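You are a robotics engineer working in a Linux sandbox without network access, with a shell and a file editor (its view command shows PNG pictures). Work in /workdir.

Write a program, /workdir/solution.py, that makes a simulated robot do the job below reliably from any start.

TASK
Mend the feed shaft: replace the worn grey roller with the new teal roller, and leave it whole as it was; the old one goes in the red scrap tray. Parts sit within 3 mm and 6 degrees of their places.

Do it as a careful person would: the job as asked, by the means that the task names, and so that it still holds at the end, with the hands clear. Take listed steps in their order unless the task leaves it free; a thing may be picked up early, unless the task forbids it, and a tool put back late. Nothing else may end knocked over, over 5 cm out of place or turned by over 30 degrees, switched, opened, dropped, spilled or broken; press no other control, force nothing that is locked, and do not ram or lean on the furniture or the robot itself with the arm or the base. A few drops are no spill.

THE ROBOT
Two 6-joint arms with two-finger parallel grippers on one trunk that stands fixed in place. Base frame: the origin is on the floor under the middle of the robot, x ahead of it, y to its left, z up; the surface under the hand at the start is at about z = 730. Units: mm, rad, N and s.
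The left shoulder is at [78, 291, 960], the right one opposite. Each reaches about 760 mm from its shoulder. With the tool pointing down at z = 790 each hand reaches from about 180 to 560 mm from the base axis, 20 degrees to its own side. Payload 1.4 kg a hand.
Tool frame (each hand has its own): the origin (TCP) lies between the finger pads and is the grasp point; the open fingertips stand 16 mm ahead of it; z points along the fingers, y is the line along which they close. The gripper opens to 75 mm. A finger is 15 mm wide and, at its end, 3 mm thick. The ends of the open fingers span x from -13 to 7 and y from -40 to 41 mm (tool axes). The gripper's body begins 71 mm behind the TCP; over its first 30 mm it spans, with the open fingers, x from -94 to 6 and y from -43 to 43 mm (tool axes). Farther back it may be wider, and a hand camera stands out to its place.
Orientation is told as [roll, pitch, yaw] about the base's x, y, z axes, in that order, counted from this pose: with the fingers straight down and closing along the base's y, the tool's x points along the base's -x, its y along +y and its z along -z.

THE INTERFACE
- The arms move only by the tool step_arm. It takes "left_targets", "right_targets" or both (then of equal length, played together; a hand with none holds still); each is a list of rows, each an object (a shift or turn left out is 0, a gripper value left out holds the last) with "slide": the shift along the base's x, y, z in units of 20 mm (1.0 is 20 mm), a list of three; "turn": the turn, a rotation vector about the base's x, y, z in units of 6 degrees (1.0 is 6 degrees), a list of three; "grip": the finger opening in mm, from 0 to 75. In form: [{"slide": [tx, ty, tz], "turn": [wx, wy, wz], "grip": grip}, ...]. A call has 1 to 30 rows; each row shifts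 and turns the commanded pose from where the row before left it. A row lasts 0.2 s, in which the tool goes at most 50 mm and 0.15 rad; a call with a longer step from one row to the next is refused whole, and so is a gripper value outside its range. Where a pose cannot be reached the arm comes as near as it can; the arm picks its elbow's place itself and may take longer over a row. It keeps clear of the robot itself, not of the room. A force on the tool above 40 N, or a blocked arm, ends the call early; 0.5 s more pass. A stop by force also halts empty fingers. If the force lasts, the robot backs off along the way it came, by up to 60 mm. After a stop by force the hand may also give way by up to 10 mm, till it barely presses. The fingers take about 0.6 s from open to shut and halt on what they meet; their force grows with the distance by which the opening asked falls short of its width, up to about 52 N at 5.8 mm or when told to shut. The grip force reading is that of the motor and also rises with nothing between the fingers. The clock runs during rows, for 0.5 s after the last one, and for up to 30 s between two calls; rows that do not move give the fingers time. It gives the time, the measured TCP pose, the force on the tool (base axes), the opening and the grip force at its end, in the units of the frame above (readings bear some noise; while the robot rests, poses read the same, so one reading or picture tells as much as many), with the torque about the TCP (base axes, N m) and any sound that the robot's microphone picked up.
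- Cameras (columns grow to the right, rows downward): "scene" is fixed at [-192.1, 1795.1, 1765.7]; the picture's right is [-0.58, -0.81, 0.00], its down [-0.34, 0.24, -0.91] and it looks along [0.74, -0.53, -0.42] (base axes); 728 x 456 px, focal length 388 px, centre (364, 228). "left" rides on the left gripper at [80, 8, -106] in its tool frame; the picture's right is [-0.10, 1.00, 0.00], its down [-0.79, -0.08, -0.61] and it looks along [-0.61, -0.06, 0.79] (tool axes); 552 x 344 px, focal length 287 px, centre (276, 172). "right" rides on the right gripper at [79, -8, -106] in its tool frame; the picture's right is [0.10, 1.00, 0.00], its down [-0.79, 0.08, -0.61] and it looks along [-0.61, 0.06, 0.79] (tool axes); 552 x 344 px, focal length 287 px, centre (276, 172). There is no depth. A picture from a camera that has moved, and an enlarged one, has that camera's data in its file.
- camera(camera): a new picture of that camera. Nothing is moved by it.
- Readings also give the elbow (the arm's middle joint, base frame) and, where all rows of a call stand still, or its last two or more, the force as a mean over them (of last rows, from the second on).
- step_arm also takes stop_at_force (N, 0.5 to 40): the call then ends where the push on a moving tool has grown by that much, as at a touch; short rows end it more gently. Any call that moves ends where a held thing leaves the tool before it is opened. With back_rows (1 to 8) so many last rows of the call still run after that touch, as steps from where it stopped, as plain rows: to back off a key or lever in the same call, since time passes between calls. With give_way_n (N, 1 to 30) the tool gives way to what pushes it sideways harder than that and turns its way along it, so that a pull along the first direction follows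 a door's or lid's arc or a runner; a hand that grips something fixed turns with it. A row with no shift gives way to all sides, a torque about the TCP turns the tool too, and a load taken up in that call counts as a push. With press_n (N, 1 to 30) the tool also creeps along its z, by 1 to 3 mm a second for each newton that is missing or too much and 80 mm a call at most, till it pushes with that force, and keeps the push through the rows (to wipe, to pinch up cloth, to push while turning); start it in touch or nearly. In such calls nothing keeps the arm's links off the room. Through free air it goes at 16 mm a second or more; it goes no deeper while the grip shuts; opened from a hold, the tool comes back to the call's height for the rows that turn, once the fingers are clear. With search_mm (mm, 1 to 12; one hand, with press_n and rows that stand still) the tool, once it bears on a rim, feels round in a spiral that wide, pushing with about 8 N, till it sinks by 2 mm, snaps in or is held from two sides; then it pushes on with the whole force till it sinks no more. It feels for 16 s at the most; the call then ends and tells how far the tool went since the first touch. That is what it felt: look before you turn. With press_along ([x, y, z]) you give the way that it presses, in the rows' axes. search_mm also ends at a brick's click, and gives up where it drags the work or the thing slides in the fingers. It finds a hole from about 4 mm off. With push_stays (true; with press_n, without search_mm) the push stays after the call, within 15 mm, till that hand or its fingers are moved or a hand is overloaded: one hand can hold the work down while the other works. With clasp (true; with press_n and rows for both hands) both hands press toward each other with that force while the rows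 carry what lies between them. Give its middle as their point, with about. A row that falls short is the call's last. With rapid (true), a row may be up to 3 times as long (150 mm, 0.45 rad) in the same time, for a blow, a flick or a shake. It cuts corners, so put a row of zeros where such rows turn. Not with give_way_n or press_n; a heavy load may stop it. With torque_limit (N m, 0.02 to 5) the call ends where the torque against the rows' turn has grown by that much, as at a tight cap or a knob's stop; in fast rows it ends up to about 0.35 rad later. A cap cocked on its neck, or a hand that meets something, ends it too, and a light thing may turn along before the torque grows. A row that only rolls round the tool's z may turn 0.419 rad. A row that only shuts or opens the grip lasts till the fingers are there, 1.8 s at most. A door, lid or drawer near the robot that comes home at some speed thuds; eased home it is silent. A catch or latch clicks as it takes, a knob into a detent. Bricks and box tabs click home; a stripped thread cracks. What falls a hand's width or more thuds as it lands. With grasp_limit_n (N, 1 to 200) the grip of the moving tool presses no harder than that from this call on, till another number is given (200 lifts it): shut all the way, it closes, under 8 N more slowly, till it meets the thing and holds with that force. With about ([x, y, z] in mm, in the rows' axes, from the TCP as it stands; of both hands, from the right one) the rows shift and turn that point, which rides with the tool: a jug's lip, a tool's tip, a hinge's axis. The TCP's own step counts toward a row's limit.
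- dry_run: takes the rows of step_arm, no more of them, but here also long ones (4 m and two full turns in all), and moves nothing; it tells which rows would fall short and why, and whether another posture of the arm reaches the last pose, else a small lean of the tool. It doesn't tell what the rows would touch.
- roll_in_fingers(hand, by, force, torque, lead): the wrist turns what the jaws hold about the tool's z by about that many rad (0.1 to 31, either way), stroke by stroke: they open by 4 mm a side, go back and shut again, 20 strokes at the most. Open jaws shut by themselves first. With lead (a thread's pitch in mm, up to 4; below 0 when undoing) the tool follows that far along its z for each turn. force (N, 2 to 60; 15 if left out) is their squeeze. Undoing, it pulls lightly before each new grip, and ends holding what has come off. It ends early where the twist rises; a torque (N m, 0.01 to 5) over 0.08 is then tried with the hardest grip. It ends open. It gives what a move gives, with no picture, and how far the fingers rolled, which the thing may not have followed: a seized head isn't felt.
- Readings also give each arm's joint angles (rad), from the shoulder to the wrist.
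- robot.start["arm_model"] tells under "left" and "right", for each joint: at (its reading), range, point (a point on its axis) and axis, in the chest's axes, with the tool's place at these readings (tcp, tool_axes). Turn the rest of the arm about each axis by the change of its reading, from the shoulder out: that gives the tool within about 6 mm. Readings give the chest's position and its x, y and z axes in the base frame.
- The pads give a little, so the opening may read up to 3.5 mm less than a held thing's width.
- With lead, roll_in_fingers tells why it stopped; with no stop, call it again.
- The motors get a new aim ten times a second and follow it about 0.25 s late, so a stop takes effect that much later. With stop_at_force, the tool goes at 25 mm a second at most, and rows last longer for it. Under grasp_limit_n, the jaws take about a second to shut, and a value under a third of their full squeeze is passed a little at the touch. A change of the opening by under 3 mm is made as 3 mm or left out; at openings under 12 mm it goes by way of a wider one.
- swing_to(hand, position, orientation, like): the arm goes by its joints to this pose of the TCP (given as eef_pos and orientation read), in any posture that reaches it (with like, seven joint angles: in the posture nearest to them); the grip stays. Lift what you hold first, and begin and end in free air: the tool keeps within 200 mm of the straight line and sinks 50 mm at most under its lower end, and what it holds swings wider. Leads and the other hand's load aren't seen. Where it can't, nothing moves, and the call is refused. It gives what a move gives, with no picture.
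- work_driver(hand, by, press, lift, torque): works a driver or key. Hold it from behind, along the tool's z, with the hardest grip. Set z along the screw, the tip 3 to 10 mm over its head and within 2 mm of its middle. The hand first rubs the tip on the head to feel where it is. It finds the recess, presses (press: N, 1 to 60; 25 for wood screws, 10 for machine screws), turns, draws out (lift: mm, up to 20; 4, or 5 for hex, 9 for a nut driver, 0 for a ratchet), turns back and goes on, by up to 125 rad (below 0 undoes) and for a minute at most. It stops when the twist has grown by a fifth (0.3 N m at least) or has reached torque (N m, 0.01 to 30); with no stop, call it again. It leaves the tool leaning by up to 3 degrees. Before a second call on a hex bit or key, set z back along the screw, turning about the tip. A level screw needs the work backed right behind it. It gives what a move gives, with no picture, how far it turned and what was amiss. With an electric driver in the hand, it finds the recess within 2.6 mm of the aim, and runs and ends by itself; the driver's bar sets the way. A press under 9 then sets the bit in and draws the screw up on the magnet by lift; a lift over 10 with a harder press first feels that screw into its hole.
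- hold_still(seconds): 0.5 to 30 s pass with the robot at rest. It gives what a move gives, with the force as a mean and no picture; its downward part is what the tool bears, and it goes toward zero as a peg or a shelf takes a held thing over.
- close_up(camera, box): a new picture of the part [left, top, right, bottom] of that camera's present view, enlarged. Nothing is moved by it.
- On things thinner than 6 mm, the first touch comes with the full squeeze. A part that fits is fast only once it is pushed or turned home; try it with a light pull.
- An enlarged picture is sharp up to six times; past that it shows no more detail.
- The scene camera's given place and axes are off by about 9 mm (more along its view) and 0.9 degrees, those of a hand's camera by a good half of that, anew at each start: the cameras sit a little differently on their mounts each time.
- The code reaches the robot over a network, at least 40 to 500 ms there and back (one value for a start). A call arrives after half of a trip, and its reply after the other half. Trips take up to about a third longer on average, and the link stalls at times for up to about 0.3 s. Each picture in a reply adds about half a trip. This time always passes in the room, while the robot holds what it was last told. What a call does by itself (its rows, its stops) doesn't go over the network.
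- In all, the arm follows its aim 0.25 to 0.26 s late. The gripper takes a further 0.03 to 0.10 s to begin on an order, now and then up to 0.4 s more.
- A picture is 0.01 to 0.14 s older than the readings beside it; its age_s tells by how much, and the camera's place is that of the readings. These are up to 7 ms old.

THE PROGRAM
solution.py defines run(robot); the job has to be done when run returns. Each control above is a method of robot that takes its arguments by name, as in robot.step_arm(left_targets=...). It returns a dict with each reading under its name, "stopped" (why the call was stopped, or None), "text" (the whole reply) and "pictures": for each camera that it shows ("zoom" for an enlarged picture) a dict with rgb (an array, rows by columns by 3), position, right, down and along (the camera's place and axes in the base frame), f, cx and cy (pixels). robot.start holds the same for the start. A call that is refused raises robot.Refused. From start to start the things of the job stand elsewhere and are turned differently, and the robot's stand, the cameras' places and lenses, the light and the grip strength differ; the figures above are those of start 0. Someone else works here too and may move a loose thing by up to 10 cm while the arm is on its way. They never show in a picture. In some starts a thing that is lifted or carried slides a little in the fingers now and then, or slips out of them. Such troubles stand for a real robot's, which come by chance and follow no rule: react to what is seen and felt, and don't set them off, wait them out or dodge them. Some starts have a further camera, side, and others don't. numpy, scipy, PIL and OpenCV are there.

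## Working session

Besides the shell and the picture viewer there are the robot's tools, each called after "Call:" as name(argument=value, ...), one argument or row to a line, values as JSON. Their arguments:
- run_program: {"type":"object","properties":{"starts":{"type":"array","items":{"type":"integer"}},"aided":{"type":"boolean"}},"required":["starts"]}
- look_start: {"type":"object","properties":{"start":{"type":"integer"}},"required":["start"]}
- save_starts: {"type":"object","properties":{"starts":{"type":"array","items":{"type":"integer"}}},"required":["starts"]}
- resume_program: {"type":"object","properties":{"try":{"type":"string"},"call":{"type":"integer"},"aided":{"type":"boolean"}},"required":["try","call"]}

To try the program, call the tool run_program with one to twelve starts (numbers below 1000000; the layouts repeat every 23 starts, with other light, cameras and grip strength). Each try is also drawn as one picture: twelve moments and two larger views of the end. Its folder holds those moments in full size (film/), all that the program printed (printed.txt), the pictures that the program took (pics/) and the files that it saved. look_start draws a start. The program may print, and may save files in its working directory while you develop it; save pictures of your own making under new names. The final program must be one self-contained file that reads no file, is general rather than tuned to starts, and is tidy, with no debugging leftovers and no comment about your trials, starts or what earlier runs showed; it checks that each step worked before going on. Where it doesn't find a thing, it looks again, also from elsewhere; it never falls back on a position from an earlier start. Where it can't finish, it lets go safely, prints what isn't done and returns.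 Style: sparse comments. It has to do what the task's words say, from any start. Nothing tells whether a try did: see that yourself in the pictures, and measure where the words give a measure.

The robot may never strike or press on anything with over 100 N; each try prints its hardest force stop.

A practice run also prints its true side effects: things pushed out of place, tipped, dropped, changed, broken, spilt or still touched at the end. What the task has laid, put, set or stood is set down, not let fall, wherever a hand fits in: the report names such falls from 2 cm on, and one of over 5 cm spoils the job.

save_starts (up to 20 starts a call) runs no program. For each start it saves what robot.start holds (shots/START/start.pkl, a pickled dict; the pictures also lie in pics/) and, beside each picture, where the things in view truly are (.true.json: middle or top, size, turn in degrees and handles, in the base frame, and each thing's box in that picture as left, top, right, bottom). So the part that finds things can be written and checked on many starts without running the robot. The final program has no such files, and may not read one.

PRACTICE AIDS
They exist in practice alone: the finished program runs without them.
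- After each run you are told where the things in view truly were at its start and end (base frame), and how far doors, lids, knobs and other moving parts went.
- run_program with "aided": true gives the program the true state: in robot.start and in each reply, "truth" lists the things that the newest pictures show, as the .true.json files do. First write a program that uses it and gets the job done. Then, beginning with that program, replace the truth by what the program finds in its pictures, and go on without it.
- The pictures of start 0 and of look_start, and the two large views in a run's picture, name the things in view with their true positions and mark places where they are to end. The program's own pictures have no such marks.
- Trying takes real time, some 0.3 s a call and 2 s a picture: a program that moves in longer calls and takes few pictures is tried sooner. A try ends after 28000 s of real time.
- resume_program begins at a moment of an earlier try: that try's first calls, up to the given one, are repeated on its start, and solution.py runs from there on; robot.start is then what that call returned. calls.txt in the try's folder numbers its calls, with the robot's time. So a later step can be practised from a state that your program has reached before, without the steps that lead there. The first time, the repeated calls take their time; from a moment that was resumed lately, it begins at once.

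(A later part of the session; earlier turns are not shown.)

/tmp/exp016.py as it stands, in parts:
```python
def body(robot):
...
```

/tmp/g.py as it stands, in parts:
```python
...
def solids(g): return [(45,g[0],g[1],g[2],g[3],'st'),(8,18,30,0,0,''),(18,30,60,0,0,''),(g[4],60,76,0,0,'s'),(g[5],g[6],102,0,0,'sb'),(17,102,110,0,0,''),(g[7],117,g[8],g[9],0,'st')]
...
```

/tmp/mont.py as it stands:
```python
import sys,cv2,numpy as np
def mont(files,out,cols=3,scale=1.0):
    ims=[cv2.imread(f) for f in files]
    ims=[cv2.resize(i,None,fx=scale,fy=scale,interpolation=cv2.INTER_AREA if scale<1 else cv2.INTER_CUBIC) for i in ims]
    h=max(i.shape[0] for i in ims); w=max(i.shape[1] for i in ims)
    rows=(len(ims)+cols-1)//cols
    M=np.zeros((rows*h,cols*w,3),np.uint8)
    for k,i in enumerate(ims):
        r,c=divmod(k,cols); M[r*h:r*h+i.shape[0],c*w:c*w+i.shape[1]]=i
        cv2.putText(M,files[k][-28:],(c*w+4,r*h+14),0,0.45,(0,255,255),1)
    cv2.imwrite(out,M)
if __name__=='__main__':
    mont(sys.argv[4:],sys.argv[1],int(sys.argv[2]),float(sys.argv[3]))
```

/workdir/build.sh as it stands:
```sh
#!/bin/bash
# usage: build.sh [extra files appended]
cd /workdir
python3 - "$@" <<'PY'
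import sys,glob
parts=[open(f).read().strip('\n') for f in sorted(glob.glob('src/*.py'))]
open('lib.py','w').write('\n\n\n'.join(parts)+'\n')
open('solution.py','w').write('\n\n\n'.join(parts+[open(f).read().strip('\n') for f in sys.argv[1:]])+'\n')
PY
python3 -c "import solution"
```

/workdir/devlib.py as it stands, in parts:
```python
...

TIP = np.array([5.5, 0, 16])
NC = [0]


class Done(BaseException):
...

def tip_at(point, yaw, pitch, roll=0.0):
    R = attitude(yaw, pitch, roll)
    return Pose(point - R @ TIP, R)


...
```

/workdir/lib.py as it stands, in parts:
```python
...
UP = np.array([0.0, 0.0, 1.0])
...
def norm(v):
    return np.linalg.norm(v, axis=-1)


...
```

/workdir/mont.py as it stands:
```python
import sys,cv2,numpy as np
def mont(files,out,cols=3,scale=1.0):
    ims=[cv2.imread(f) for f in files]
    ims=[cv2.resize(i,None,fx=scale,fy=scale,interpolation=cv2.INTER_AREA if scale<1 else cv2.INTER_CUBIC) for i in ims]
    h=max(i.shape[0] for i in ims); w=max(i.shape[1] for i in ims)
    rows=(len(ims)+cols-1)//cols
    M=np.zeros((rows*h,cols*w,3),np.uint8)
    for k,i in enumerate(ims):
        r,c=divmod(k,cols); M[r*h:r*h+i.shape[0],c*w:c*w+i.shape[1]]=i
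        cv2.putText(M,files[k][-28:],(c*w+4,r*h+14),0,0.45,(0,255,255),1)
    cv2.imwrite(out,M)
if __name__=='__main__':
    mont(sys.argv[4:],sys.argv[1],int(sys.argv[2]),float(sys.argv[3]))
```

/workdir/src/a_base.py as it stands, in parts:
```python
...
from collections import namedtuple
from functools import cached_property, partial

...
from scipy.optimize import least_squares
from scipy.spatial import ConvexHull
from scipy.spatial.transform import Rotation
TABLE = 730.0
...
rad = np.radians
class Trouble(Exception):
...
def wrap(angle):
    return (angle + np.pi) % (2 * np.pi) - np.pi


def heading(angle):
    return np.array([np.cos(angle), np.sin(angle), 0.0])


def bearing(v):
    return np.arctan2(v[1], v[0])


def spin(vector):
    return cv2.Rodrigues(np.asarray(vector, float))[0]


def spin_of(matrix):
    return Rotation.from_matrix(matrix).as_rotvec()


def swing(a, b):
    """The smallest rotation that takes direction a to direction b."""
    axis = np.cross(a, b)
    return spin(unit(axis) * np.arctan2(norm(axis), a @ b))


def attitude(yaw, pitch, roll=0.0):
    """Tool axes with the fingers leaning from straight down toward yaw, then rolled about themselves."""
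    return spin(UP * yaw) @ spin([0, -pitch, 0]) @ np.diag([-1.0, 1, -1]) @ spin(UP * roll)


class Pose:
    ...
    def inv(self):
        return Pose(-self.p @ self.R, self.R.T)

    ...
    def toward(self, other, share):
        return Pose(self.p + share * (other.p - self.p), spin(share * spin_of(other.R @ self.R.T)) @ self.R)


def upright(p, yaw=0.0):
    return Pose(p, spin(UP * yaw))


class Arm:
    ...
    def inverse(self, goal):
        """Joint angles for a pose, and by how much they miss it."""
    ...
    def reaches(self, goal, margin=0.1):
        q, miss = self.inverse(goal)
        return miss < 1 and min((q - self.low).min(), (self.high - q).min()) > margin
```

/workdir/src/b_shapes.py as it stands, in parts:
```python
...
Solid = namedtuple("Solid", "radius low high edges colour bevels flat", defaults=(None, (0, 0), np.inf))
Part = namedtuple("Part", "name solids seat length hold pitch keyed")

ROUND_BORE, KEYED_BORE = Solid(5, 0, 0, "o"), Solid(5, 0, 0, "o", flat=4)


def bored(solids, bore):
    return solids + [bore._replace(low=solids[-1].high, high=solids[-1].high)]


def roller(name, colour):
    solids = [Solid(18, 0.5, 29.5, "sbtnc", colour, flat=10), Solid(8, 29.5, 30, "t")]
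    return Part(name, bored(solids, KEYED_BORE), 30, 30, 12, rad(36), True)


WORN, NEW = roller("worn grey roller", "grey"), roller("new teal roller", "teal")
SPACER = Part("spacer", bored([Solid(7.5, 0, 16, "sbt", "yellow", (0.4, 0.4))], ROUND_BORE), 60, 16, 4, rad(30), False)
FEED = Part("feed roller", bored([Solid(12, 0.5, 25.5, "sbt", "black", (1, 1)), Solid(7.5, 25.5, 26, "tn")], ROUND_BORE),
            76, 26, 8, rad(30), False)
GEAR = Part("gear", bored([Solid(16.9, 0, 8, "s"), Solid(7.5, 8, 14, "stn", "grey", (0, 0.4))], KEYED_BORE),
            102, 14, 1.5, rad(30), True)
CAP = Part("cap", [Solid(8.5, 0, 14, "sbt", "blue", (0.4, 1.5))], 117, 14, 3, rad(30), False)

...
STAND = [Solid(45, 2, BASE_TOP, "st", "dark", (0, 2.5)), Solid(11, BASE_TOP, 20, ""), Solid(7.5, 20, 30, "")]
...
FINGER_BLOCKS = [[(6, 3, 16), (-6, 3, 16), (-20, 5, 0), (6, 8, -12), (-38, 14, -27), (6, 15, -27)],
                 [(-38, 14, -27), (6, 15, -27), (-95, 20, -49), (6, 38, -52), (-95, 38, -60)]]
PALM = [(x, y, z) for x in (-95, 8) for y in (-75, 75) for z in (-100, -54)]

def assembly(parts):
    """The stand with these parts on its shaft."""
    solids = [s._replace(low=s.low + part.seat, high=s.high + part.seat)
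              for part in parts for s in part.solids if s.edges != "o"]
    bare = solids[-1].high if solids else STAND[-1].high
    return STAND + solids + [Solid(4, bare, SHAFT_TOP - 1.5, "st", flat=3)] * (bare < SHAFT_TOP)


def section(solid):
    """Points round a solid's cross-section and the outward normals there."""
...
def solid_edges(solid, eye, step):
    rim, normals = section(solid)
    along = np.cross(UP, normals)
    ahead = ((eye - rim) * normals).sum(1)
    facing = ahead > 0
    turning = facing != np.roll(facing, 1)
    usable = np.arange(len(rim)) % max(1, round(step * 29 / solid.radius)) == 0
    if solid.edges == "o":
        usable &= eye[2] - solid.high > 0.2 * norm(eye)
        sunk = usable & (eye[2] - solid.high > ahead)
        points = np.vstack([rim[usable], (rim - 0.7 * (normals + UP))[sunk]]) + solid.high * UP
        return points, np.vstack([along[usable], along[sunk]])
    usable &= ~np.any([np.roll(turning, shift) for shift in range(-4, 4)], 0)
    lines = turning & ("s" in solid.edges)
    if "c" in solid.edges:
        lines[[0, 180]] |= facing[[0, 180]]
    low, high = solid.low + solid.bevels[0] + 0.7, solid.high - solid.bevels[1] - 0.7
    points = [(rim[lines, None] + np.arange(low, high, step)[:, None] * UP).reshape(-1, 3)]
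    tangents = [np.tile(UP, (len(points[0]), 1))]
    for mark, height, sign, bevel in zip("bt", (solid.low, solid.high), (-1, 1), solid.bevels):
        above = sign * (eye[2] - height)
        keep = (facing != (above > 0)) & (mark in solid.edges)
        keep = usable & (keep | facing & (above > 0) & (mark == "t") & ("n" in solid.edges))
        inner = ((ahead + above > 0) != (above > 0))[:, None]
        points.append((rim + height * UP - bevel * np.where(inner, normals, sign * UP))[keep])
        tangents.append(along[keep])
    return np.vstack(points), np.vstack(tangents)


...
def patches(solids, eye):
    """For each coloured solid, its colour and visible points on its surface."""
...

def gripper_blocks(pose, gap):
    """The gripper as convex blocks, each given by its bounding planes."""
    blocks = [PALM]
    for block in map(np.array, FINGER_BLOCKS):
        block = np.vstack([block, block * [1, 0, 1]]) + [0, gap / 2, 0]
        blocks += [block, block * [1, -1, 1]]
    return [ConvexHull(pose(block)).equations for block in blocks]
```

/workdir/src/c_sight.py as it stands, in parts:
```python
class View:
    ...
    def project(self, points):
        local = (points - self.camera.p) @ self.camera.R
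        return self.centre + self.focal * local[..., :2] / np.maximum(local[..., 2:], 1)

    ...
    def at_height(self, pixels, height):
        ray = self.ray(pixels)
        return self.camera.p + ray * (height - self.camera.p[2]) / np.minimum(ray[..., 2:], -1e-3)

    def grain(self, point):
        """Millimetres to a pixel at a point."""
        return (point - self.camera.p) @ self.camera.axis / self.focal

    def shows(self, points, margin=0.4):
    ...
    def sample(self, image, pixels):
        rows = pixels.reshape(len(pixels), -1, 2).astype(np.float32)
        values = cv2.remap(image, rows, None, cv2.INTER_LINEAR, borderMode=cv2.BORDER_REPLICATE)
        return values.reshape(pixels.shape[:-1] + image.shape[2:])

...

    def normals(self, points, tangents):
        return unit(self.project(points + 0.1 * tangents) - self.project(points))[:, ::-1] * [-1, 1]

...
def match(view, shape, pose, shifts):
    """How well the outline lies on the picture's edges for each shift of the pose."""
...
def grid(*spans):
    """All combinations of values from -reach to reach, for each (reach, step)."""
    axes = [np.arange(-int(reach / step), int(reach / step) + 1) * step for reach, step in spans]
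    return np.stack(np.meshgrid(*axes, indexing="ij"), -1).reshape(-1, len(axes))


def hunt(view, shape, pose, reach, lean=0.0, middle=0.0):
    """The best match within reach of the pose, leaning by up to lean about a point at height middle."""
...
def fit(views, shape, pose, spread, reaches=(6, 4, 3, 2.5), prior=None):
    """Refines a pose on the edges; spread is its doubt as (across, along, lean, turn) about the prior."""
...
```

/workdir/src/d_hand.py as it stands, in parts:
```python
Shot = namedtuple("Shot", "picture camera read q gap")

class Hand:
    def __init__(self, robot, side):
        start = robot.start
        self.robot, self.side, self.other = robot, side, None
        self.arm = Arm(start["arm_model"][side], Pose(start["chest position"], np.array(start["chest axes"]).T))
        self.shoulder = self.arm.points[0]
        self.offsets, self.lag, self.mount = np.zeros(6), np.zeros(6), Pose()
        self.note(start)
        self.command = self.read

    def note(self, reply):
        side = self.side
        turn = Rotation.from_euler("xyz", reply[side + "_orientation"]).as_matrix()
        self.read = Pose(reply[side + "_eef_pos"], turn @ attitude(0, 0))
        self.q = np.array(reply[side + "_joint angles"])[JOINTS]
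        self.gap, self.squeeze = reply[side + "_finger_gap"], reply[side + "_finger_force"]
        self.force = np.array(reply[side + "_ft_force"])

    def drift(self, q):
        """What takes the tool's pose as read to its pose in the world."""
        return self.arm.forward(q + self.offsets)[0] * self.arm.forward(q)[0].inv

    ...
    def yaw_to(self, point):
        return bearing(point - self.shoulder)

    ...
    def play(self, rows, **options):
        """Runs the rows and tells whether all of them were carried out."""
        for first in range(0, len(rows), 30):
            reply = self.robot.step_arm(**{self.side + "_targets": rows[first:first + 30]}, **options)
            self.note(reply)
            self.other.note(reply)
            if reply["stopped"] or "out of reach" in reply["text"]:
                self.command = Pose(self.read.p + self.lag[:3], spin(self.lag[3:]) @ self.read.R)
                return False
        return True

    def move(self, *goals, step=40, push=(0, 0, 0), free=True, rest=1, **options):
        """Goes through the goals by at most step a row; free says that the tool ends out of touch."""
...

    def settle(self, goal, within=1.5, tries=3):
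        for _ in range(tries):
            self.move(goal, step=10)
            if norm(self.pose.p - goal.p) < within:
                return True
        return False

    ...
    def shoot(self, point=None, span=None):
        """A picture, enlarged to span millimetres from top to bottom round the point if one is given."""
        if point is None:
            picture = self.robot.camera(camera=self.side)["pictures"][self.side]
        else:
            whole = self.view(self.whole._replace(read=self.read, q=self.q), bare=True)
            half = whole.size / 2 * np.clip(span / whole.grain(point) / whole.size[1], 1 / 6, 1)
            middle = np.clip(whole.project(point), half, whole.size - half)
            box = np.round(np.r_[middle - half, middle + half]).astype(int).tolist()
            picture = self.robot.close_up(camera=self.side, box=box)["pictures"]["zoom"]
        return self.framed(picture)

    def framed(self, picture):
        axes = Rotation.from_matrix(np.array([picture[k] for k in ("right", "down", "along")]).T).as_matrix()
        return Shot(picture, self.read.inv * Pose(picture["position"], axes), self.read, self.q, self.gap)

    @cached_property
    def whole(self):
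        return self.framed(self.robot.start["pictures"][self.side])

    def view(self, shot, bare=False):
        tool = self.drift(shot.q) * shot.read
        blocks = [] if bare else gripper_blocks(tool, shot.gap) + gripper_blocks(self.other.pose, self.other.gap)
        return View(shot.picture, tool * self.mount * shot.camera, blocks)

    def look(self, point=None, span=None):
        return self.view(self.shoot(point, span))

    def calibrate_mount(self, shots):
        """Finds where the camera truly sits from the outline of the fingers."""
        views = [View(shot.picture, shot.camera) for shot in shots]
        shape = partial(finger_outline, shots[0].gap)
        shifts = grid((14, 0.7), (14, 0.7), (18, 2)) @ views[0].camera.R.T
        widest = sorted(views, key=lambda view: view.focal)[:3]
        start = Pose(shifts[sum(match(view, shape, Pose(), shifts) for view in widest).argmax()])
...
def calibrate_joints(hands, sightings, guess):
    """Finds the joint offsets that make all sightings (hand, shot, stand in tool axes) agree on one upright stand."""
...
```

```bash
cd /workdir && python3 - <<'EOF'
s=open('src/b_shapes.py').read()
s=s.replace('ROUND_BORE, KEYED_BORE = Solid(5, 0, 0, "o"), Solid(5, 0, 0, "o", flat=4)','ROUND_BORE, KEYED_BORE = Solid(4.3, 0, 0, "o"), Solid(4.3, 0, 0, "o", flat=3.3)')
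s=s.replace('Solid(8, 29.5, 30, "t")]','Solid(8.4, 29.5, 30, "t", None, (0, 0.4))]')
s=s.replace('"yellow", (0.4, 0.4))','"yellow", (0.3, 0.5))')
s=s.replace('''bored([Solid(12, 0.5, 25.5, "sbt", "black", (1, 1)), Solid(7.5, 25.5, 26, "tn")], ROUND_BORE),
            76''','''bored([Solid(12, 0.7, 25.3, "sbt", "black", (0.9, 0.9)),
                                  Solid(8, 25.3, 26, "tn", None, (0, 0.4))], ROUND_BORE), 76''')
s=s.replace('Solid(7.5, 8, 14, "stn", "grey"','Solid(8, 8, 14, "stn", "grey"').replace('"blue", (0.4, 1.5)','"blue", (0.3, 2)')
s=s.replace('''        sunk = usable & (eye[2] - solid.high > ahead)
        points = np.vstack([rim[usable], (rim - 0.7 * (normals + UP))[sunk]]) + solid.high * UP
        return points, np.vstack([along[usable], along[sunk]])
''','''        key = norm(rim) < solid.radius - 0.01
        mouth, sunk = usable & ~key, usable & (key | (eye[2] - solid.high > ahead))
        points = np.vstack([(rim + 0.7 * normals)[mouth], (rim - 0.7 * UP)[sunk]]) + solid.high * UP
        return points, np.vstack([along[mouth], along[sunk]])
''')
open('src/b_shapes.py','w').write(s)
EOF
./build.sh; cat > /tmp/c.py <<'EOF'
import json,glob,cv2,numpy as np
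from collections import defaultdict
D=defaultdict(list)
for f in sorted(glob.glob('shots/*/pics/*_[lr]*t.true.json')):
    im=cv2.GaussianBlur(cv2.imread(f.replace('.true.json','.png')),(0,0),.8).astype('f4'); hsv=cv2.cvtColor(im,cv2.COLOR_BGR2HSV)
    for t in json.load(open(f))['things']:
        if 'box' not in t: continue
        l,tp,r,b=t['box']; P=hsv[max(tp,0):b+1,max(l,0):r+1].reshape(-1,3)
        rng={'new teal roller':(140,200),'retaining cap':(200,260),'shaft spacer':(25,65),'red scrap tray':(-25,25),'roller board':(20,60)}.get(t['name'])
        if rng is None or len(P)<50: continue
        h=(P[:,0]+60)%360-60; P[:,0]=h; k=(h>rng[0])&(h<rng[1])&(P[:,1]>.25)&(P[:,2]>25)
        if k.mean()>.15: D[t['name']].append(np.r_[np.percentile(P[k,0],[10,50,90]),np.percentile(P[k,1],[20,50,90])*100,np.percentile(P[k,2],[10,50,90])])
np.set_printoptions(precision=0,suppress=True,linewidth=200)
for k,v in D.items(): v=np.array(v); print(k,len(v)); print(np.percentile(v,[0,10,50,90,100],axis=0))
EOF
python3 /tmp/c.py; python3 mont.py v/a.png 4 0.75 $(for s in 1 2 5 7 9 12 14 17; do echo shots/$s/pics/000_left.png shots/$s/pics/000_right.png; done)
```

```text
new teal roller 37
[[145. 154. 166.  39.  57.  74.  28.  51.  74.]
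 [150. 158. 168.  45.  65.  75.  36.  55. 140.]
 [155. 167. 172.  52.  69.  77.  51.  78. 162.]
 [163. 172. 176.  60.  72.  82.  64. 145. 193.]
 [164. 177. 182.  65.  76.  85.  91. 178. 217.]]
shaft spacer 24
[[ 27.  29.  32.  32.  50.  75.  29.  42.  60.]
 [ 28.  30.  32.  36.  55.  77.  33.  50.  79.]
 [ 32.  35.  37.  40.  61.  82.  38.  64. 100.]
 [ 36.  38.  40.  48.  68.  86.  47.  84. 140.]
 [ 37.  39.  41.  49.  72.  89.  50.  99. 157.]]
retaining cap 17
[[218. 219. 223.  32.  36.  40.  53.  75. 117.]
 [219. 221. 225.  39.  56.  64.  56. 101. 128.]
 [220. 223. 228.  45.  65.  72.  67. 142. 185.]
 [222. 226. 231.  50.  70.  77.  83. 175. 217.]
 [233. 234. 238.  54.  73.  77.  94. 184. 219.]]
roller board 44
[[ 28.  32.  32.  28.  30.  34.  79. 144. 181.]
 [ 30.  33.  34.  32.  34.  37.  96. 184. 207.]
 [ 34.  36.  37.  36.  39.  43. 178. 214. 233.]
 [ 37.  39.  41.  42.  45.  53. 216. 253. 255.]
 [ 41.  45.  50.  48.  50.  57. 251. 254. 255.]]
red scrap tray 46
[[ -1.   1.   2.  47.  63.  77.  33.  61. 103.]
 [  1.   2.   3.  64.  79.  86.  40.  74. 119.]
 [  3.   3.   6.  74.  82.  89.  63. 136. 172.]
 [  3.   4.  12.  77.  86.  91. 102. 183. 211.]
 [  4.   4.  19.  80.  88.  94. 132. 202. 235.]]
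```

View /workdir/v/a.png

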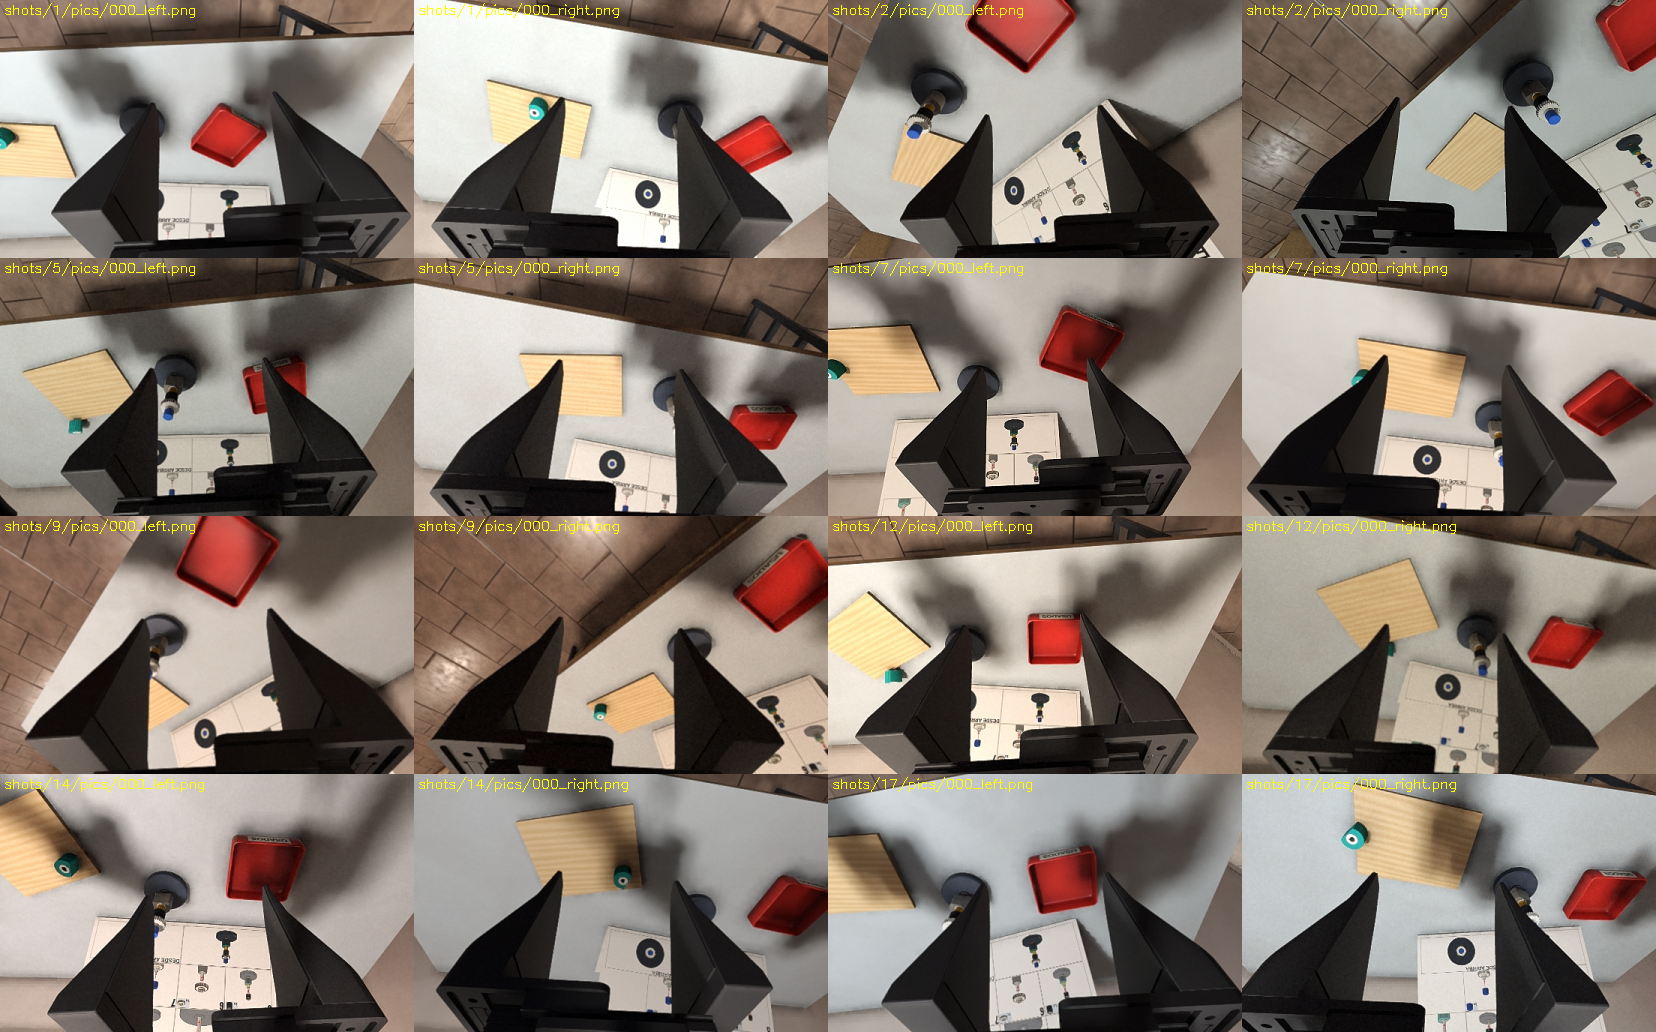

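```bash
cd /workdir && python3 - <<'EOF'
s=open('src/b_shapes.py').read()
s=s.replace('''Part = namedtuple("Part", "name solids seat length hold pitch keyed")

ROUND_BORE''','''ROUND_BORE''')
s=s.replace('''def bored(solids''','''@dataclass(eq=False)
class Part:
    name: str
    solids: list
    seat: float  # height of its lower end above the table when on the shaft
    hold: float  # height of the fingertips on it
    pitch: float = rad(30)

    def __post_init__(self):
        self.body = self.solids[0]
        self.length = self.solids[-1].high
        self.keyed = np.isfinite(self.solids[-1].flat)


def bored(solids''')
s=s.replace('30, 30, 12, rad(36), True)','30, 12, rad(36))').replace('60, 16, 4, rad(30), False)','60, 4)').replace('76, 26, 8, rad(30), False)','76, 8)').replace('102, 14, 1.5, rad(30), True)','102, 1.5)').replace('117, 14, 3, rad(30), False)','117, 3)')
s=s.replace('''PALM = [''','''TIP = np.array([5.5, 0, 16])
CAMERA = np.array([80, 0, -106])
CAMERA_BLOCK = [(x, y, z) for x, z in ((0, -100), (0, -130), (96, -88), (96, -124)) for y in (-24, 24)]
PALM = [''')
a=s.index('def gripper_blocks')
s=s[:a]+'''def gripper_corners(gap):
    blocks = [np.array(PALM), np.array(CAMERA_BLOCK)]
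    for block in map(np.array, FINGER_BLOCKS):
        block = np.vstack([block, block * [1, 0, 1]]) + [0, gap / 2, 0]
        blocks += [block, block * [1, -1, 1]]
    return blocks


def gripper_blocks(pose, gap):
    """The gripper as convex blocks, each given by its bounding planes."""
    return [ConvexHull(pose(block)).equations for block in gripper_corners(gap)]


@lru_cache(None)
def gripper_points(gap):
    points = [a + share * (b - a) for block in gripper_corners(gap) for a, b in combinations(block, 2)
              for share in np.linspace(0, 1, 2 + int(norm(b - a) / 15))]
    return np.array(points)


def tip_at(point, yaw, pitch):
    """The tool pose that puts the lowest corners of the fingers on either side of a point."""
    axes = attitude(yaw, pitch)
    return Pose(point - axes @ TIP, axes)
'''
open('src/b_shapes.py','w').write(s)

s=open('src/a_base.py').read()
s=s.replace('from functools import cached_property, partial','from dataclasses import dataclass\nfrom functools import cached_property, lru_cache, partial\nfrom itertools import combinations, product').replace('import ConvexHull','import ConvexHull, KDTree')
s=s.replace('''        q, miss = self.inverse(goal)
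        return miss < 1 and''','''        q, miss = self.inverse(goal)
        wrist = goal.p - 210 * goal.axis
        off_trunk = wrist[0] > 215 or abs(wrist[1]) > 290
        return off_trunk and miss < 1 and''')
open('src/a_base.py','w').write(s)

s=open('src/c_sight.py').read()
s='''HUES = {"red": (3, 12, 0.6), "yellow": (39, 14, 0.56), "teal": (168, 25, 0.35), "blue": (225, 18, 0.45)}


'''+s
s=s.replace('''    def normals(self''','''    @cached_property
    def colours(self):
        hue, strength, value = cv2.split(cv2.cvtColor(self.smooth, cv2.COLOR_RGB2HSV))
        masks = {name: (np.abs((hue - middle + 180) % 360 - 180) < width) & (strength > least) & (value > 18)
                 for name, (middle, width, least) in HUES.items()}
        bright = np.percentile(value, 85)
        masks.update(black=value < 12 + 0.2 * bright, grey=strength < 0.4,
                     dark=(value < 25 + 0.5 * bright) & ((strength < 0.3) | (np.abs(hue - 225) < 50)))
        return {name: mask.astype(np.float32) for name, mask in masks.items()}

    def normals(self''')
s+='''

def colour_share(view, solids, pose, shifts=np.zeros((1, 3))):
    """How much of the solids shows their colours, for each shift of the pose."""
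    shares = []
    for colour, points in patches(solids, pose.inv(view.camera.p)):
        points = pose(points)
        points = points[view.shows(points)] if len(shifts) == 1 else points
        if len(points):
            shares.append(view.sample(view.colours[colour], view.project(points + shifts[:, None])).mean(1))
    return np.mean(shares, 0) if shares else np.zeros(len(shifts))


def track(view, solids, pose, reach, spread, lean=0.0):
    """The pose of a thing that is expected within reach of a pose, or None if it isn't there."""
    middle = max(solid.high for solid in solids) / 2
    found = fit([view], solids, hunt(view, solids, pose, reach, lean, middle), spread, prior=pose)
    there = found.quality > 0.4 and found.share > 0.3 and colour_share(view, solids, found.pose)[0] > 0.55
    return found.pose if there else None


def search(views, solids, centre, reach, count=4):
    """The likeliest places within reach (x, y) of centre for a thing that stands at centre's height."""
    found = []
    for view, offset in product(views, grid((reach[0] + 30, 60), (reach[1] + 30, 60), (0, 1))):
        pose = Pose(centre + offset)
        if view.grain(pose.p) < 0.1:
            continue
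        step = max(1.5, 1.3 * view.grain(pose.p))
        shifts = grid((31, step), (31, step), (0, 1))
        shifts = shifts[view.shows(pose.p + shifts + UP * solids[0].high / 2)]
        shares = colour_share(view, solids, pose, shifts) if len(shifts) > 1 else np.zeros(1)
        if shares.max() > 0.4:
            scores = shares * (0.15 + match(view, solids, pose, shifts))
            found.append((scores.max(), pose.p + shifts[scores.argmax()]))
    places = []
    for _, place in sorted(found, key=lambda item: -item[0]):
        if all(norm(place - other) > 30 for other in places):
            places.append(place)
    return places[:count]


def blob(view, colour, point):
    """The pixels of the patch of a colour that best combines size and nearness to a point."""
    mask = cv2.morphologyEx(view.colours[colour].astype(np.uint8), cv2.MORPH_OPEN, np.ones((3, 3), np.uint8))
    count, labels, stats, centres = cv2.connectedComponentsWithStats(mask)
    if count < 2:
        return None
    away = norm(centres[1:] - view.project(point)) * view.grain(point)
    return np.argwhere(labels == 1 + np.argmax(stats[1:, cv2.CC_STAT_AREA] / (1 + (away / 30) ** 2)))[:, ::-1]


def poses_by_silhouette(views, part, centre, count=8):
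    """Poses, upright or not, whose silhouettes agree best with the part's coloured patches."""
    rim = section(part.body)[0][::5]
    corners = np.vstack([rim + UP * (z - part.length / 2) for z in (part.body.low, part.body.high)])
    leans = [spin(UP * 0)] + [spin(heading(way) * lean) for lean in rad(np.arange(10, 91, 10))
                              for way in rad(np.arange(0, 360, 15))]
    turns = [spin(UP * yaw) for yaw in rad(np.arange(0, 360, 15 if part.keyed else 360))]
    axes = np.array([lean @ turn for lean in leans for turn in turns])
    ways = np.array([heading(angle)[:2] for angle in rad(np.arange(0, 360, 15))])
    for _ in range(2):
        misses, slopes = [], []
        for view in views:
            pixels = blob(view, part.body.colour, centre)
            if pixels is None:
                return []
            drawn = view.project(corners @ axes.transpose(0, 2, 1) + centre)
            misses.append(((pixels @ ways.T).max(0) - (drawn @ ways.T).max(1)) * view.grain(centre))
            slopes.append(ways @ (view.project(centre + np.eye(3)) - view.project(centre)).T * view.grain(centre))
        miss, slope = np.hstack(misses), np.vstack(slopes)
        centres = centre + miss @ np.linalg.pinv(slope).T
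        order = np.argsort(np.abs(miss - (centres - centre) @ slope.T).mean(1))
        centre = centres[order[0]]
    chosen = []
    for index in order[:400]:
        if all(np.trace(axes[index].T @ axes[other]) < 2.85 for other in chosen):
            chosen.append(index)
    return [Pose(centres[index], axes[index]) * Pose(-UP * part.length / 2) for index in chosen[:count]]


def best_turn(views, solids, poses):
    """The turn about its axis that best fits a keyed thing, given its pose in each view."""
    turns = rad(np.arange(0, 360, 5))
    scores = [sum(match(view, solids, pose * upright(UP * 0, turn), np.zeros((1, 3)))[0]
                  for view, pose in zip(views, poses)) for turn in turns]
    return turns[np.argmax(scores)]


class TableMap:
    """How far each place on the table is from anything that isn't bare table."""
    REACH, STEP = (320, 480), 4

    def __init__(self, views, stand):
        self.centre = stand.p
        shape = [2 * reach // self.STEP + 1 for reach in self.REACH]
        cells = (grid(*[(reach, self.STEP) for reach in self.REACH], (0, 1)) + stand.p).reshape(*shape, 3)
        apart = norm(cells - stand.p)
        bare, taken = np.zeros(shape), np.zeros(shape)
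        column = ConvexHull(grid((28, 28), (28, 28), (70, 70)) + stand.p + 70 * UP).equations
        for view in views:
            view.blocks = view.blocks + [column]
            seen = view.shows(cells, margin=4) & (apart > 62) & (cells[..., 2] - view.camera.p[2]
                                                                < -0.3 * norm(cells - view.camera.p))
            pixels = view.project(cells)
            logs = np.log(view.sample(view.smooth, pixels) + 12)
            tint = logs[..., ::2] - logs[..., 1:2]
            near = seen & (apart < 220) & (norm(tint) < 0.2)
            if near.sum() > 200:
                edge = view.sample(view.slopes.max(0)[1:-1, 1:-1], pixels)
                plain = (norm(tint - np.median(tint[near], 0)) < 0.15) & (edge < 0.55)
                bare, taken = bare + (seen & plain), taken + (seen & ~plain)
        free = ((bare > 1.5 * taken) | (apart <= 70)).astype(np.uint8)
        labels = cv2.connectedComponents(free, connectivity=4)[1]
        free = labels == labels[shape[0] // 2, shape[1] // 2]
        self.room = self.STEP * cv2.distanceTransform(np.pad(free, 1).astype(np.uint8), cv2.DIST_L2, 5)[1:-1, 1:-1]

    def room_at(self, points):
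        index = np.round(((points - self.centre)[..., :2] + self.REACH) / self.STEP).astype(int)
        index = np.clip(index, 0, np.array(self.room.shape) - 1)
        return self.room[index[..., 0], index[..., 1]]
'''
open('src/c_sight.py','w').write(s)

s=open('src/d_hand.py').read()
s=s.replace('"picture camera read q gap")','"picture camera read q gap beside")')
s=s.replace('''        self.command = self.read

''','''        self.command = self.read
        self.whole = None
        self.heard = ""
        self.home = Pose([260, np.sign(self.shoulder[1]) * 340, TABLE + 230], attitude(0, rad(10)))

''',1)
s=s.replace('''            self.other.note(reply)
''','''            self.other.note(reply)
            self.heard = reply["text"].partition("heard:")[2].partition("\\n")[0]
''')
s=s.replace('''    def settle(self''','''    def travel(self, goal, **options):
        """Goes up, across above everything on the table, and down to the goal."""
        here = self.pose
        height = max(TABLE + 185, min(here.p[2], goal.p[2]))
        first, last = (pose + UP * max(height - pose.p[2], 0) for pose in (here, goal))
        if norm(here.p - goal.p) < 60 and norm(spin_of(here.R.T @ goal.R)) < 0.3:
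            route = [goal]
        else:
            route = [first, first.toward(last, 0.5), last, goal]
        if not self.move(*route, **options) and norm(self.pose.p - goal.p) > 15:
            raise Trouble(f"the {self.side} hand didn't get where it should")

    def withdraw(self):
        if norm(self.pose.p - self.home.p) > 30:
            self.travel(self.home)

    def viewpoint(self, point, distance, turn=0.0, pitches=(15, 25, 5, 35, -5, 45)):
        """A pose from which the camera sees a point clear of the fingers."""
        for pitch, share in product(rad(pitches), (1, 0.5, 0)):
            yaw = self.yaw_to(point) + share * turn
            axes = attitude(yaw, pitch)
            pose = Pose(point - distance * attitude(yaw, pitch + rad(22))[:, 2] - axes @ CAMERA, axes)
            if self.arm.reaches(pose):
                return pose
        return None

    def settle(self''')
s=s.replace('''self.read, self.q, self.gap)

    @cached_property
    def whole(self):
        return self.framed(self.robot.start["pictures"][self.side])
''','''self.read, self.q, self.gap,
                    (self.other.read, self.other.q, self.other.gap))
''')
s=s.replace('''        blocks = [] if bare else gripper_blocks(tool, shot.gap) + gripper_blocks(self.other.pose, self.other.gap)
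''','''        read, q, gap = shot.beside
        blocks = [] if bare else gripper_blocks(tool, shot.gap) + gripper_blocks(self.other.drift(q) * read, gap)
''')
s=s.replace('''        if point is None:
            picture = self.robot.camera(camera=self.side)["pictures"][self.side]
        else:
            whole =''','''        if point is None:
            self.whole = self.framed(self.robot.camera(camera=self.side)["pictures"][self.side])
            return self.whole
        whole =''').replace('''            half = whole''','''        half = whole''').replace('''            middle = np.clip(whole''','''        middle = np.clip(whole''').replace('''            box = np''','''        box = np''').replace('''            picture = self.robot.close_up(camera=self.side, box=box)["pictures"]["zoom"]
        return self.framed(picture)''','''        return self.framed(self.robot.close_up(camera=self.side, box=box)["pictures"]["zoom"])''')
open('src/d_hand.py','w').write(s)
s=open('devlib.py').read()
a=s.index('def tip_at'); s=s[:a].replace("TIP = np.array([5.5, 0, 16])\n","")
open('devlib.py','w').write(s)
EOF
cat > src/e_cell.py <<'EOF'
Grasp = namedtuple("Grasp", "tool width")  # the tool's pose in the part's frame, and the part's width there


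def grasps(part, pitch=None):
    """The ways of holding a part by its sides."""
    pitch, radius, flat = part.pitch if pitch is None else pitch, part.body.radius, part.body.flat

    def grasp(yaw, width, centre=0.0):
        return Grasp(tip_at([centre, 0, part.hold] - 3 * heading(yaw), yaw, pitch), width)

    if flat > radius:
        return [grasp(yaw, 2 * radius) for yaw in rad(np.arange(0, 360, 10))]
    return ([grasp(rad(end + skew), 2 * radius) for end in (0, 180) for skew in (-22, -11, 0, 11, 22)]
            + [grasp(rad(yaw), radius + flat, (flat - radius) / 2) for yaw in (-90, 90)])


def facing(tool):
    """The yaw of a tool pose."""
    return bearing(tool.R[:, 1]) - np.pi / 2


class Cell:
    """What is known of the table, and the ways to find it out."""

    def __init__(self, robot):
        self.hands = self.left, self.right = Hand(robot, "left"), Hand(robot, "right")
        self.left.other, self.right.other = self.right, self.left
        self.stand = self.tray = self.table = None
        self.stack = [WORN, SPACER, FEED, GEAR, CAP]
        self.places = {}

    def scan(self, hand):
        """Pictures of the hand's side of the table."""
        hand.other.withdraw()
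        shots = []
        for yaw, pitch in ((15, 3), (25, 28), (-15, 20)):
            side = np.sign(hand.shoulder[1])
            hand.travel(Pose([290, side * 190, TABLE + 260], attitude(rad(-side * yaw), rad(pitch))))
            shots.append(hand.shoot())
        return shots

    def survey(self):
        scans = [(hand, shot) for hand in self.hands for shot in self.scan(hand)]
        middle, reach = np.array([520, 0, TABLE]), (240, 480)
        shape = assembly(self.stack)
        for place in search([hand.view(shot) for hand, shot in scans], self.unkeyed(shape), middle, reach):
            sightings = self.calibrate(place)
            if sightings:
                break
        else:
            raise Trouble("the feed shaft wasn't found")
        views = [hand.view(shot) for hand, shot in scans]
        close = [hand.view(shot) for hand, shot, _ in sightings]
        poses = [hand.drift(shot.q) * shot.read * stand for hand, shot, stand in sightings]
        poses = [Pose(pose.p, swing(UP, pose.axis)) for pose in poses]
        turn = best_turn(close, [shape[len(STAND)]] + [s._replace(edges="") for s in shape[len(STAND) + 2:]], poses)
        fits = [fit([view], shape, pose * upright(UP * 0, turn), (3, 3, 0.02, 0.2)) for view, pose in zip(close, poses)]
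        self.stand = upright(self.stand.p, turn + np.median([wrap(found.pose.yaw - turn) for found in fits]))
        for place in search(views, NEW.solids, middle + 9 * UP, reach, 1):
            self.places[NEW] = Pose(place)
        self.tray = self.tray_in(views, middle)
        self.table = TableMap(views + close, self.stand)

    @staticmethod
    def unkeyed(shape):
        """The same solids without the outlines that depend on their turn."""
        return [solid._replace(edges="") if solid.flat < solid.radius else solid for solid in shape]

    def calibrate(self, place):
        """Looks at the stand from several sides and calibrates both arms on it."""
        shape, sightings = self.unkeyed(assembly(self.stack)), []
        for hand in self.hands:
            hand.other.withdraw()
            shots, stand = [], Pose(place)
            for pitch, turn, back, height in ((8, 0, 130, 170), (29, 29, 110, 120), (46, 0, 130, 90),
                                              (29, -29, 110, 120), (29, 0, 90, 130)):
                yaw = hand.yaw_to(stand.p) + rad(turn)
                goal = Pose(stand.p + height * UP - back * heading(yaw), attitude(yaw, rad(pitch)))
                if not hand.arm.reaches(goal, 0.05):
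                    continue
                hand.move(goal) if shots else hand.travel(goal)
                shot = hand.shoot(stand(60 * UP), 210)
                found = track(hand.view(shot), shape, stand, 25 if shots else 55, (30, 30, 0.1, 0.01), 0.06)
                if found:
                    shots.append(shot)
                    stand = found
                elif not shots:
                    break
            if len(shots) < 3:
                return None
            hand.calibrate_mount(shots)
            for shot in shots:
                found = track(hand.view(shot), shape, stand, 25, (30, 30, 0.1, 0.01), 0.06)
                sightings += [(hand, shot, shot.read.inv * found)] if found else []
        place, error = calibrate_joints(self.hands, sightings, place)
        if error > 1.5:
            raise Trouble("the views of the shaft don't agree")
        self.stand = Pose(place)
        return sightings

    @staticmethod
    def tray_in(views, near):
        """The middle of the scrap tray, from the view that shows it most completely."""
        best = (0.35, None)
        for view in views:
            pixels = blob(view, "red", near)
            if pixels is not None:
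                points = view.at_height(pixels, TABLE + 20)[:, :2].astype(np.float32)
                centre, sides, _ = cv2.minAreaRect(points)
                best = min(best, (np.abs(np.array(sides) / 128 - 1).max(), np.r_[centre, TABLE + 4]), key=lambda b: b[0])
        return best[1]

    def strain(self, hand, tool, lean=0.0):
        """How far a tool pose is turned from the arm's easiest yaw."""
        return abs(wrap(facing(tool) - hand.yaw_to(tool.p) - lean))

    def fits(self, hand, tool, gap, part=None, on_table=True):
        """Whether the hand can come down to a pose without touching anything but the part."""
        points = tool(gripper_points(round(gap)))
        height = points[:, 2] - TABLE
        apart = norm((points - self.stand.p)[:, :2])
        hit = (height < 0.5) | (apart < 36) & (height < 150) | (apart < 55) & (height < 28)
        for other, place in self.places.items():
            if other is not part:
                hit |= (norm((points - place.p)[:, :2]) < other.body.radius + 8) & (height < other.length + 16)
        if on_table:
            hit |= (self.table.room_at(points) < 4) & (height < 38)
        return not hit.any() and hand.arm.reaches(tool) and hand.arm.reaches(tool + 120 * UP, 0.03)

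    def spots(self, part):
        """Free places on the table beside and before the stand, the handiest first."""
        spots = self.stand.p + grid((260, 12), (320, 12), (0, 1))
        spots[:, 2] = TABLE
        room, apart = self.table.room_at(spots), norm(spots - self.stand.p)
        good = (room > part.body.radius + 16) & (apart > 88) & (spots[:, 0] < self.stand.p[0] + 40)
        for other, place in self.places.items():
            if other is not part:
                good &= norm((spots - place.p)[:, :2]) > 56
        if self.tray is not None:
            good &= norm((spots - self.tray)[:, :2]) > 95
        cost = apart - 3 * np.minimum(room, 55) + 0.3 * np.abs(norm((spots - self.left.shoulder)[:, :2]) - 450)
        return spots[good][np.argsort(cost[good])]

    def sight_stand(self, hand, stack=None):
        """Updates the stand's pose from a new picture and tells whether it is there with that stack."""
        view = hand.look(self.stand(62 * UP), 175)
        found = track(view, assembly(self.stack if stack is None else stack), self.stand, 10, (5, 3, 0.02, 0.002))
        if found:
            self.stand = found
        return view if found else None
EOF
./build.sh && echo ok
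```

```text
ok
```

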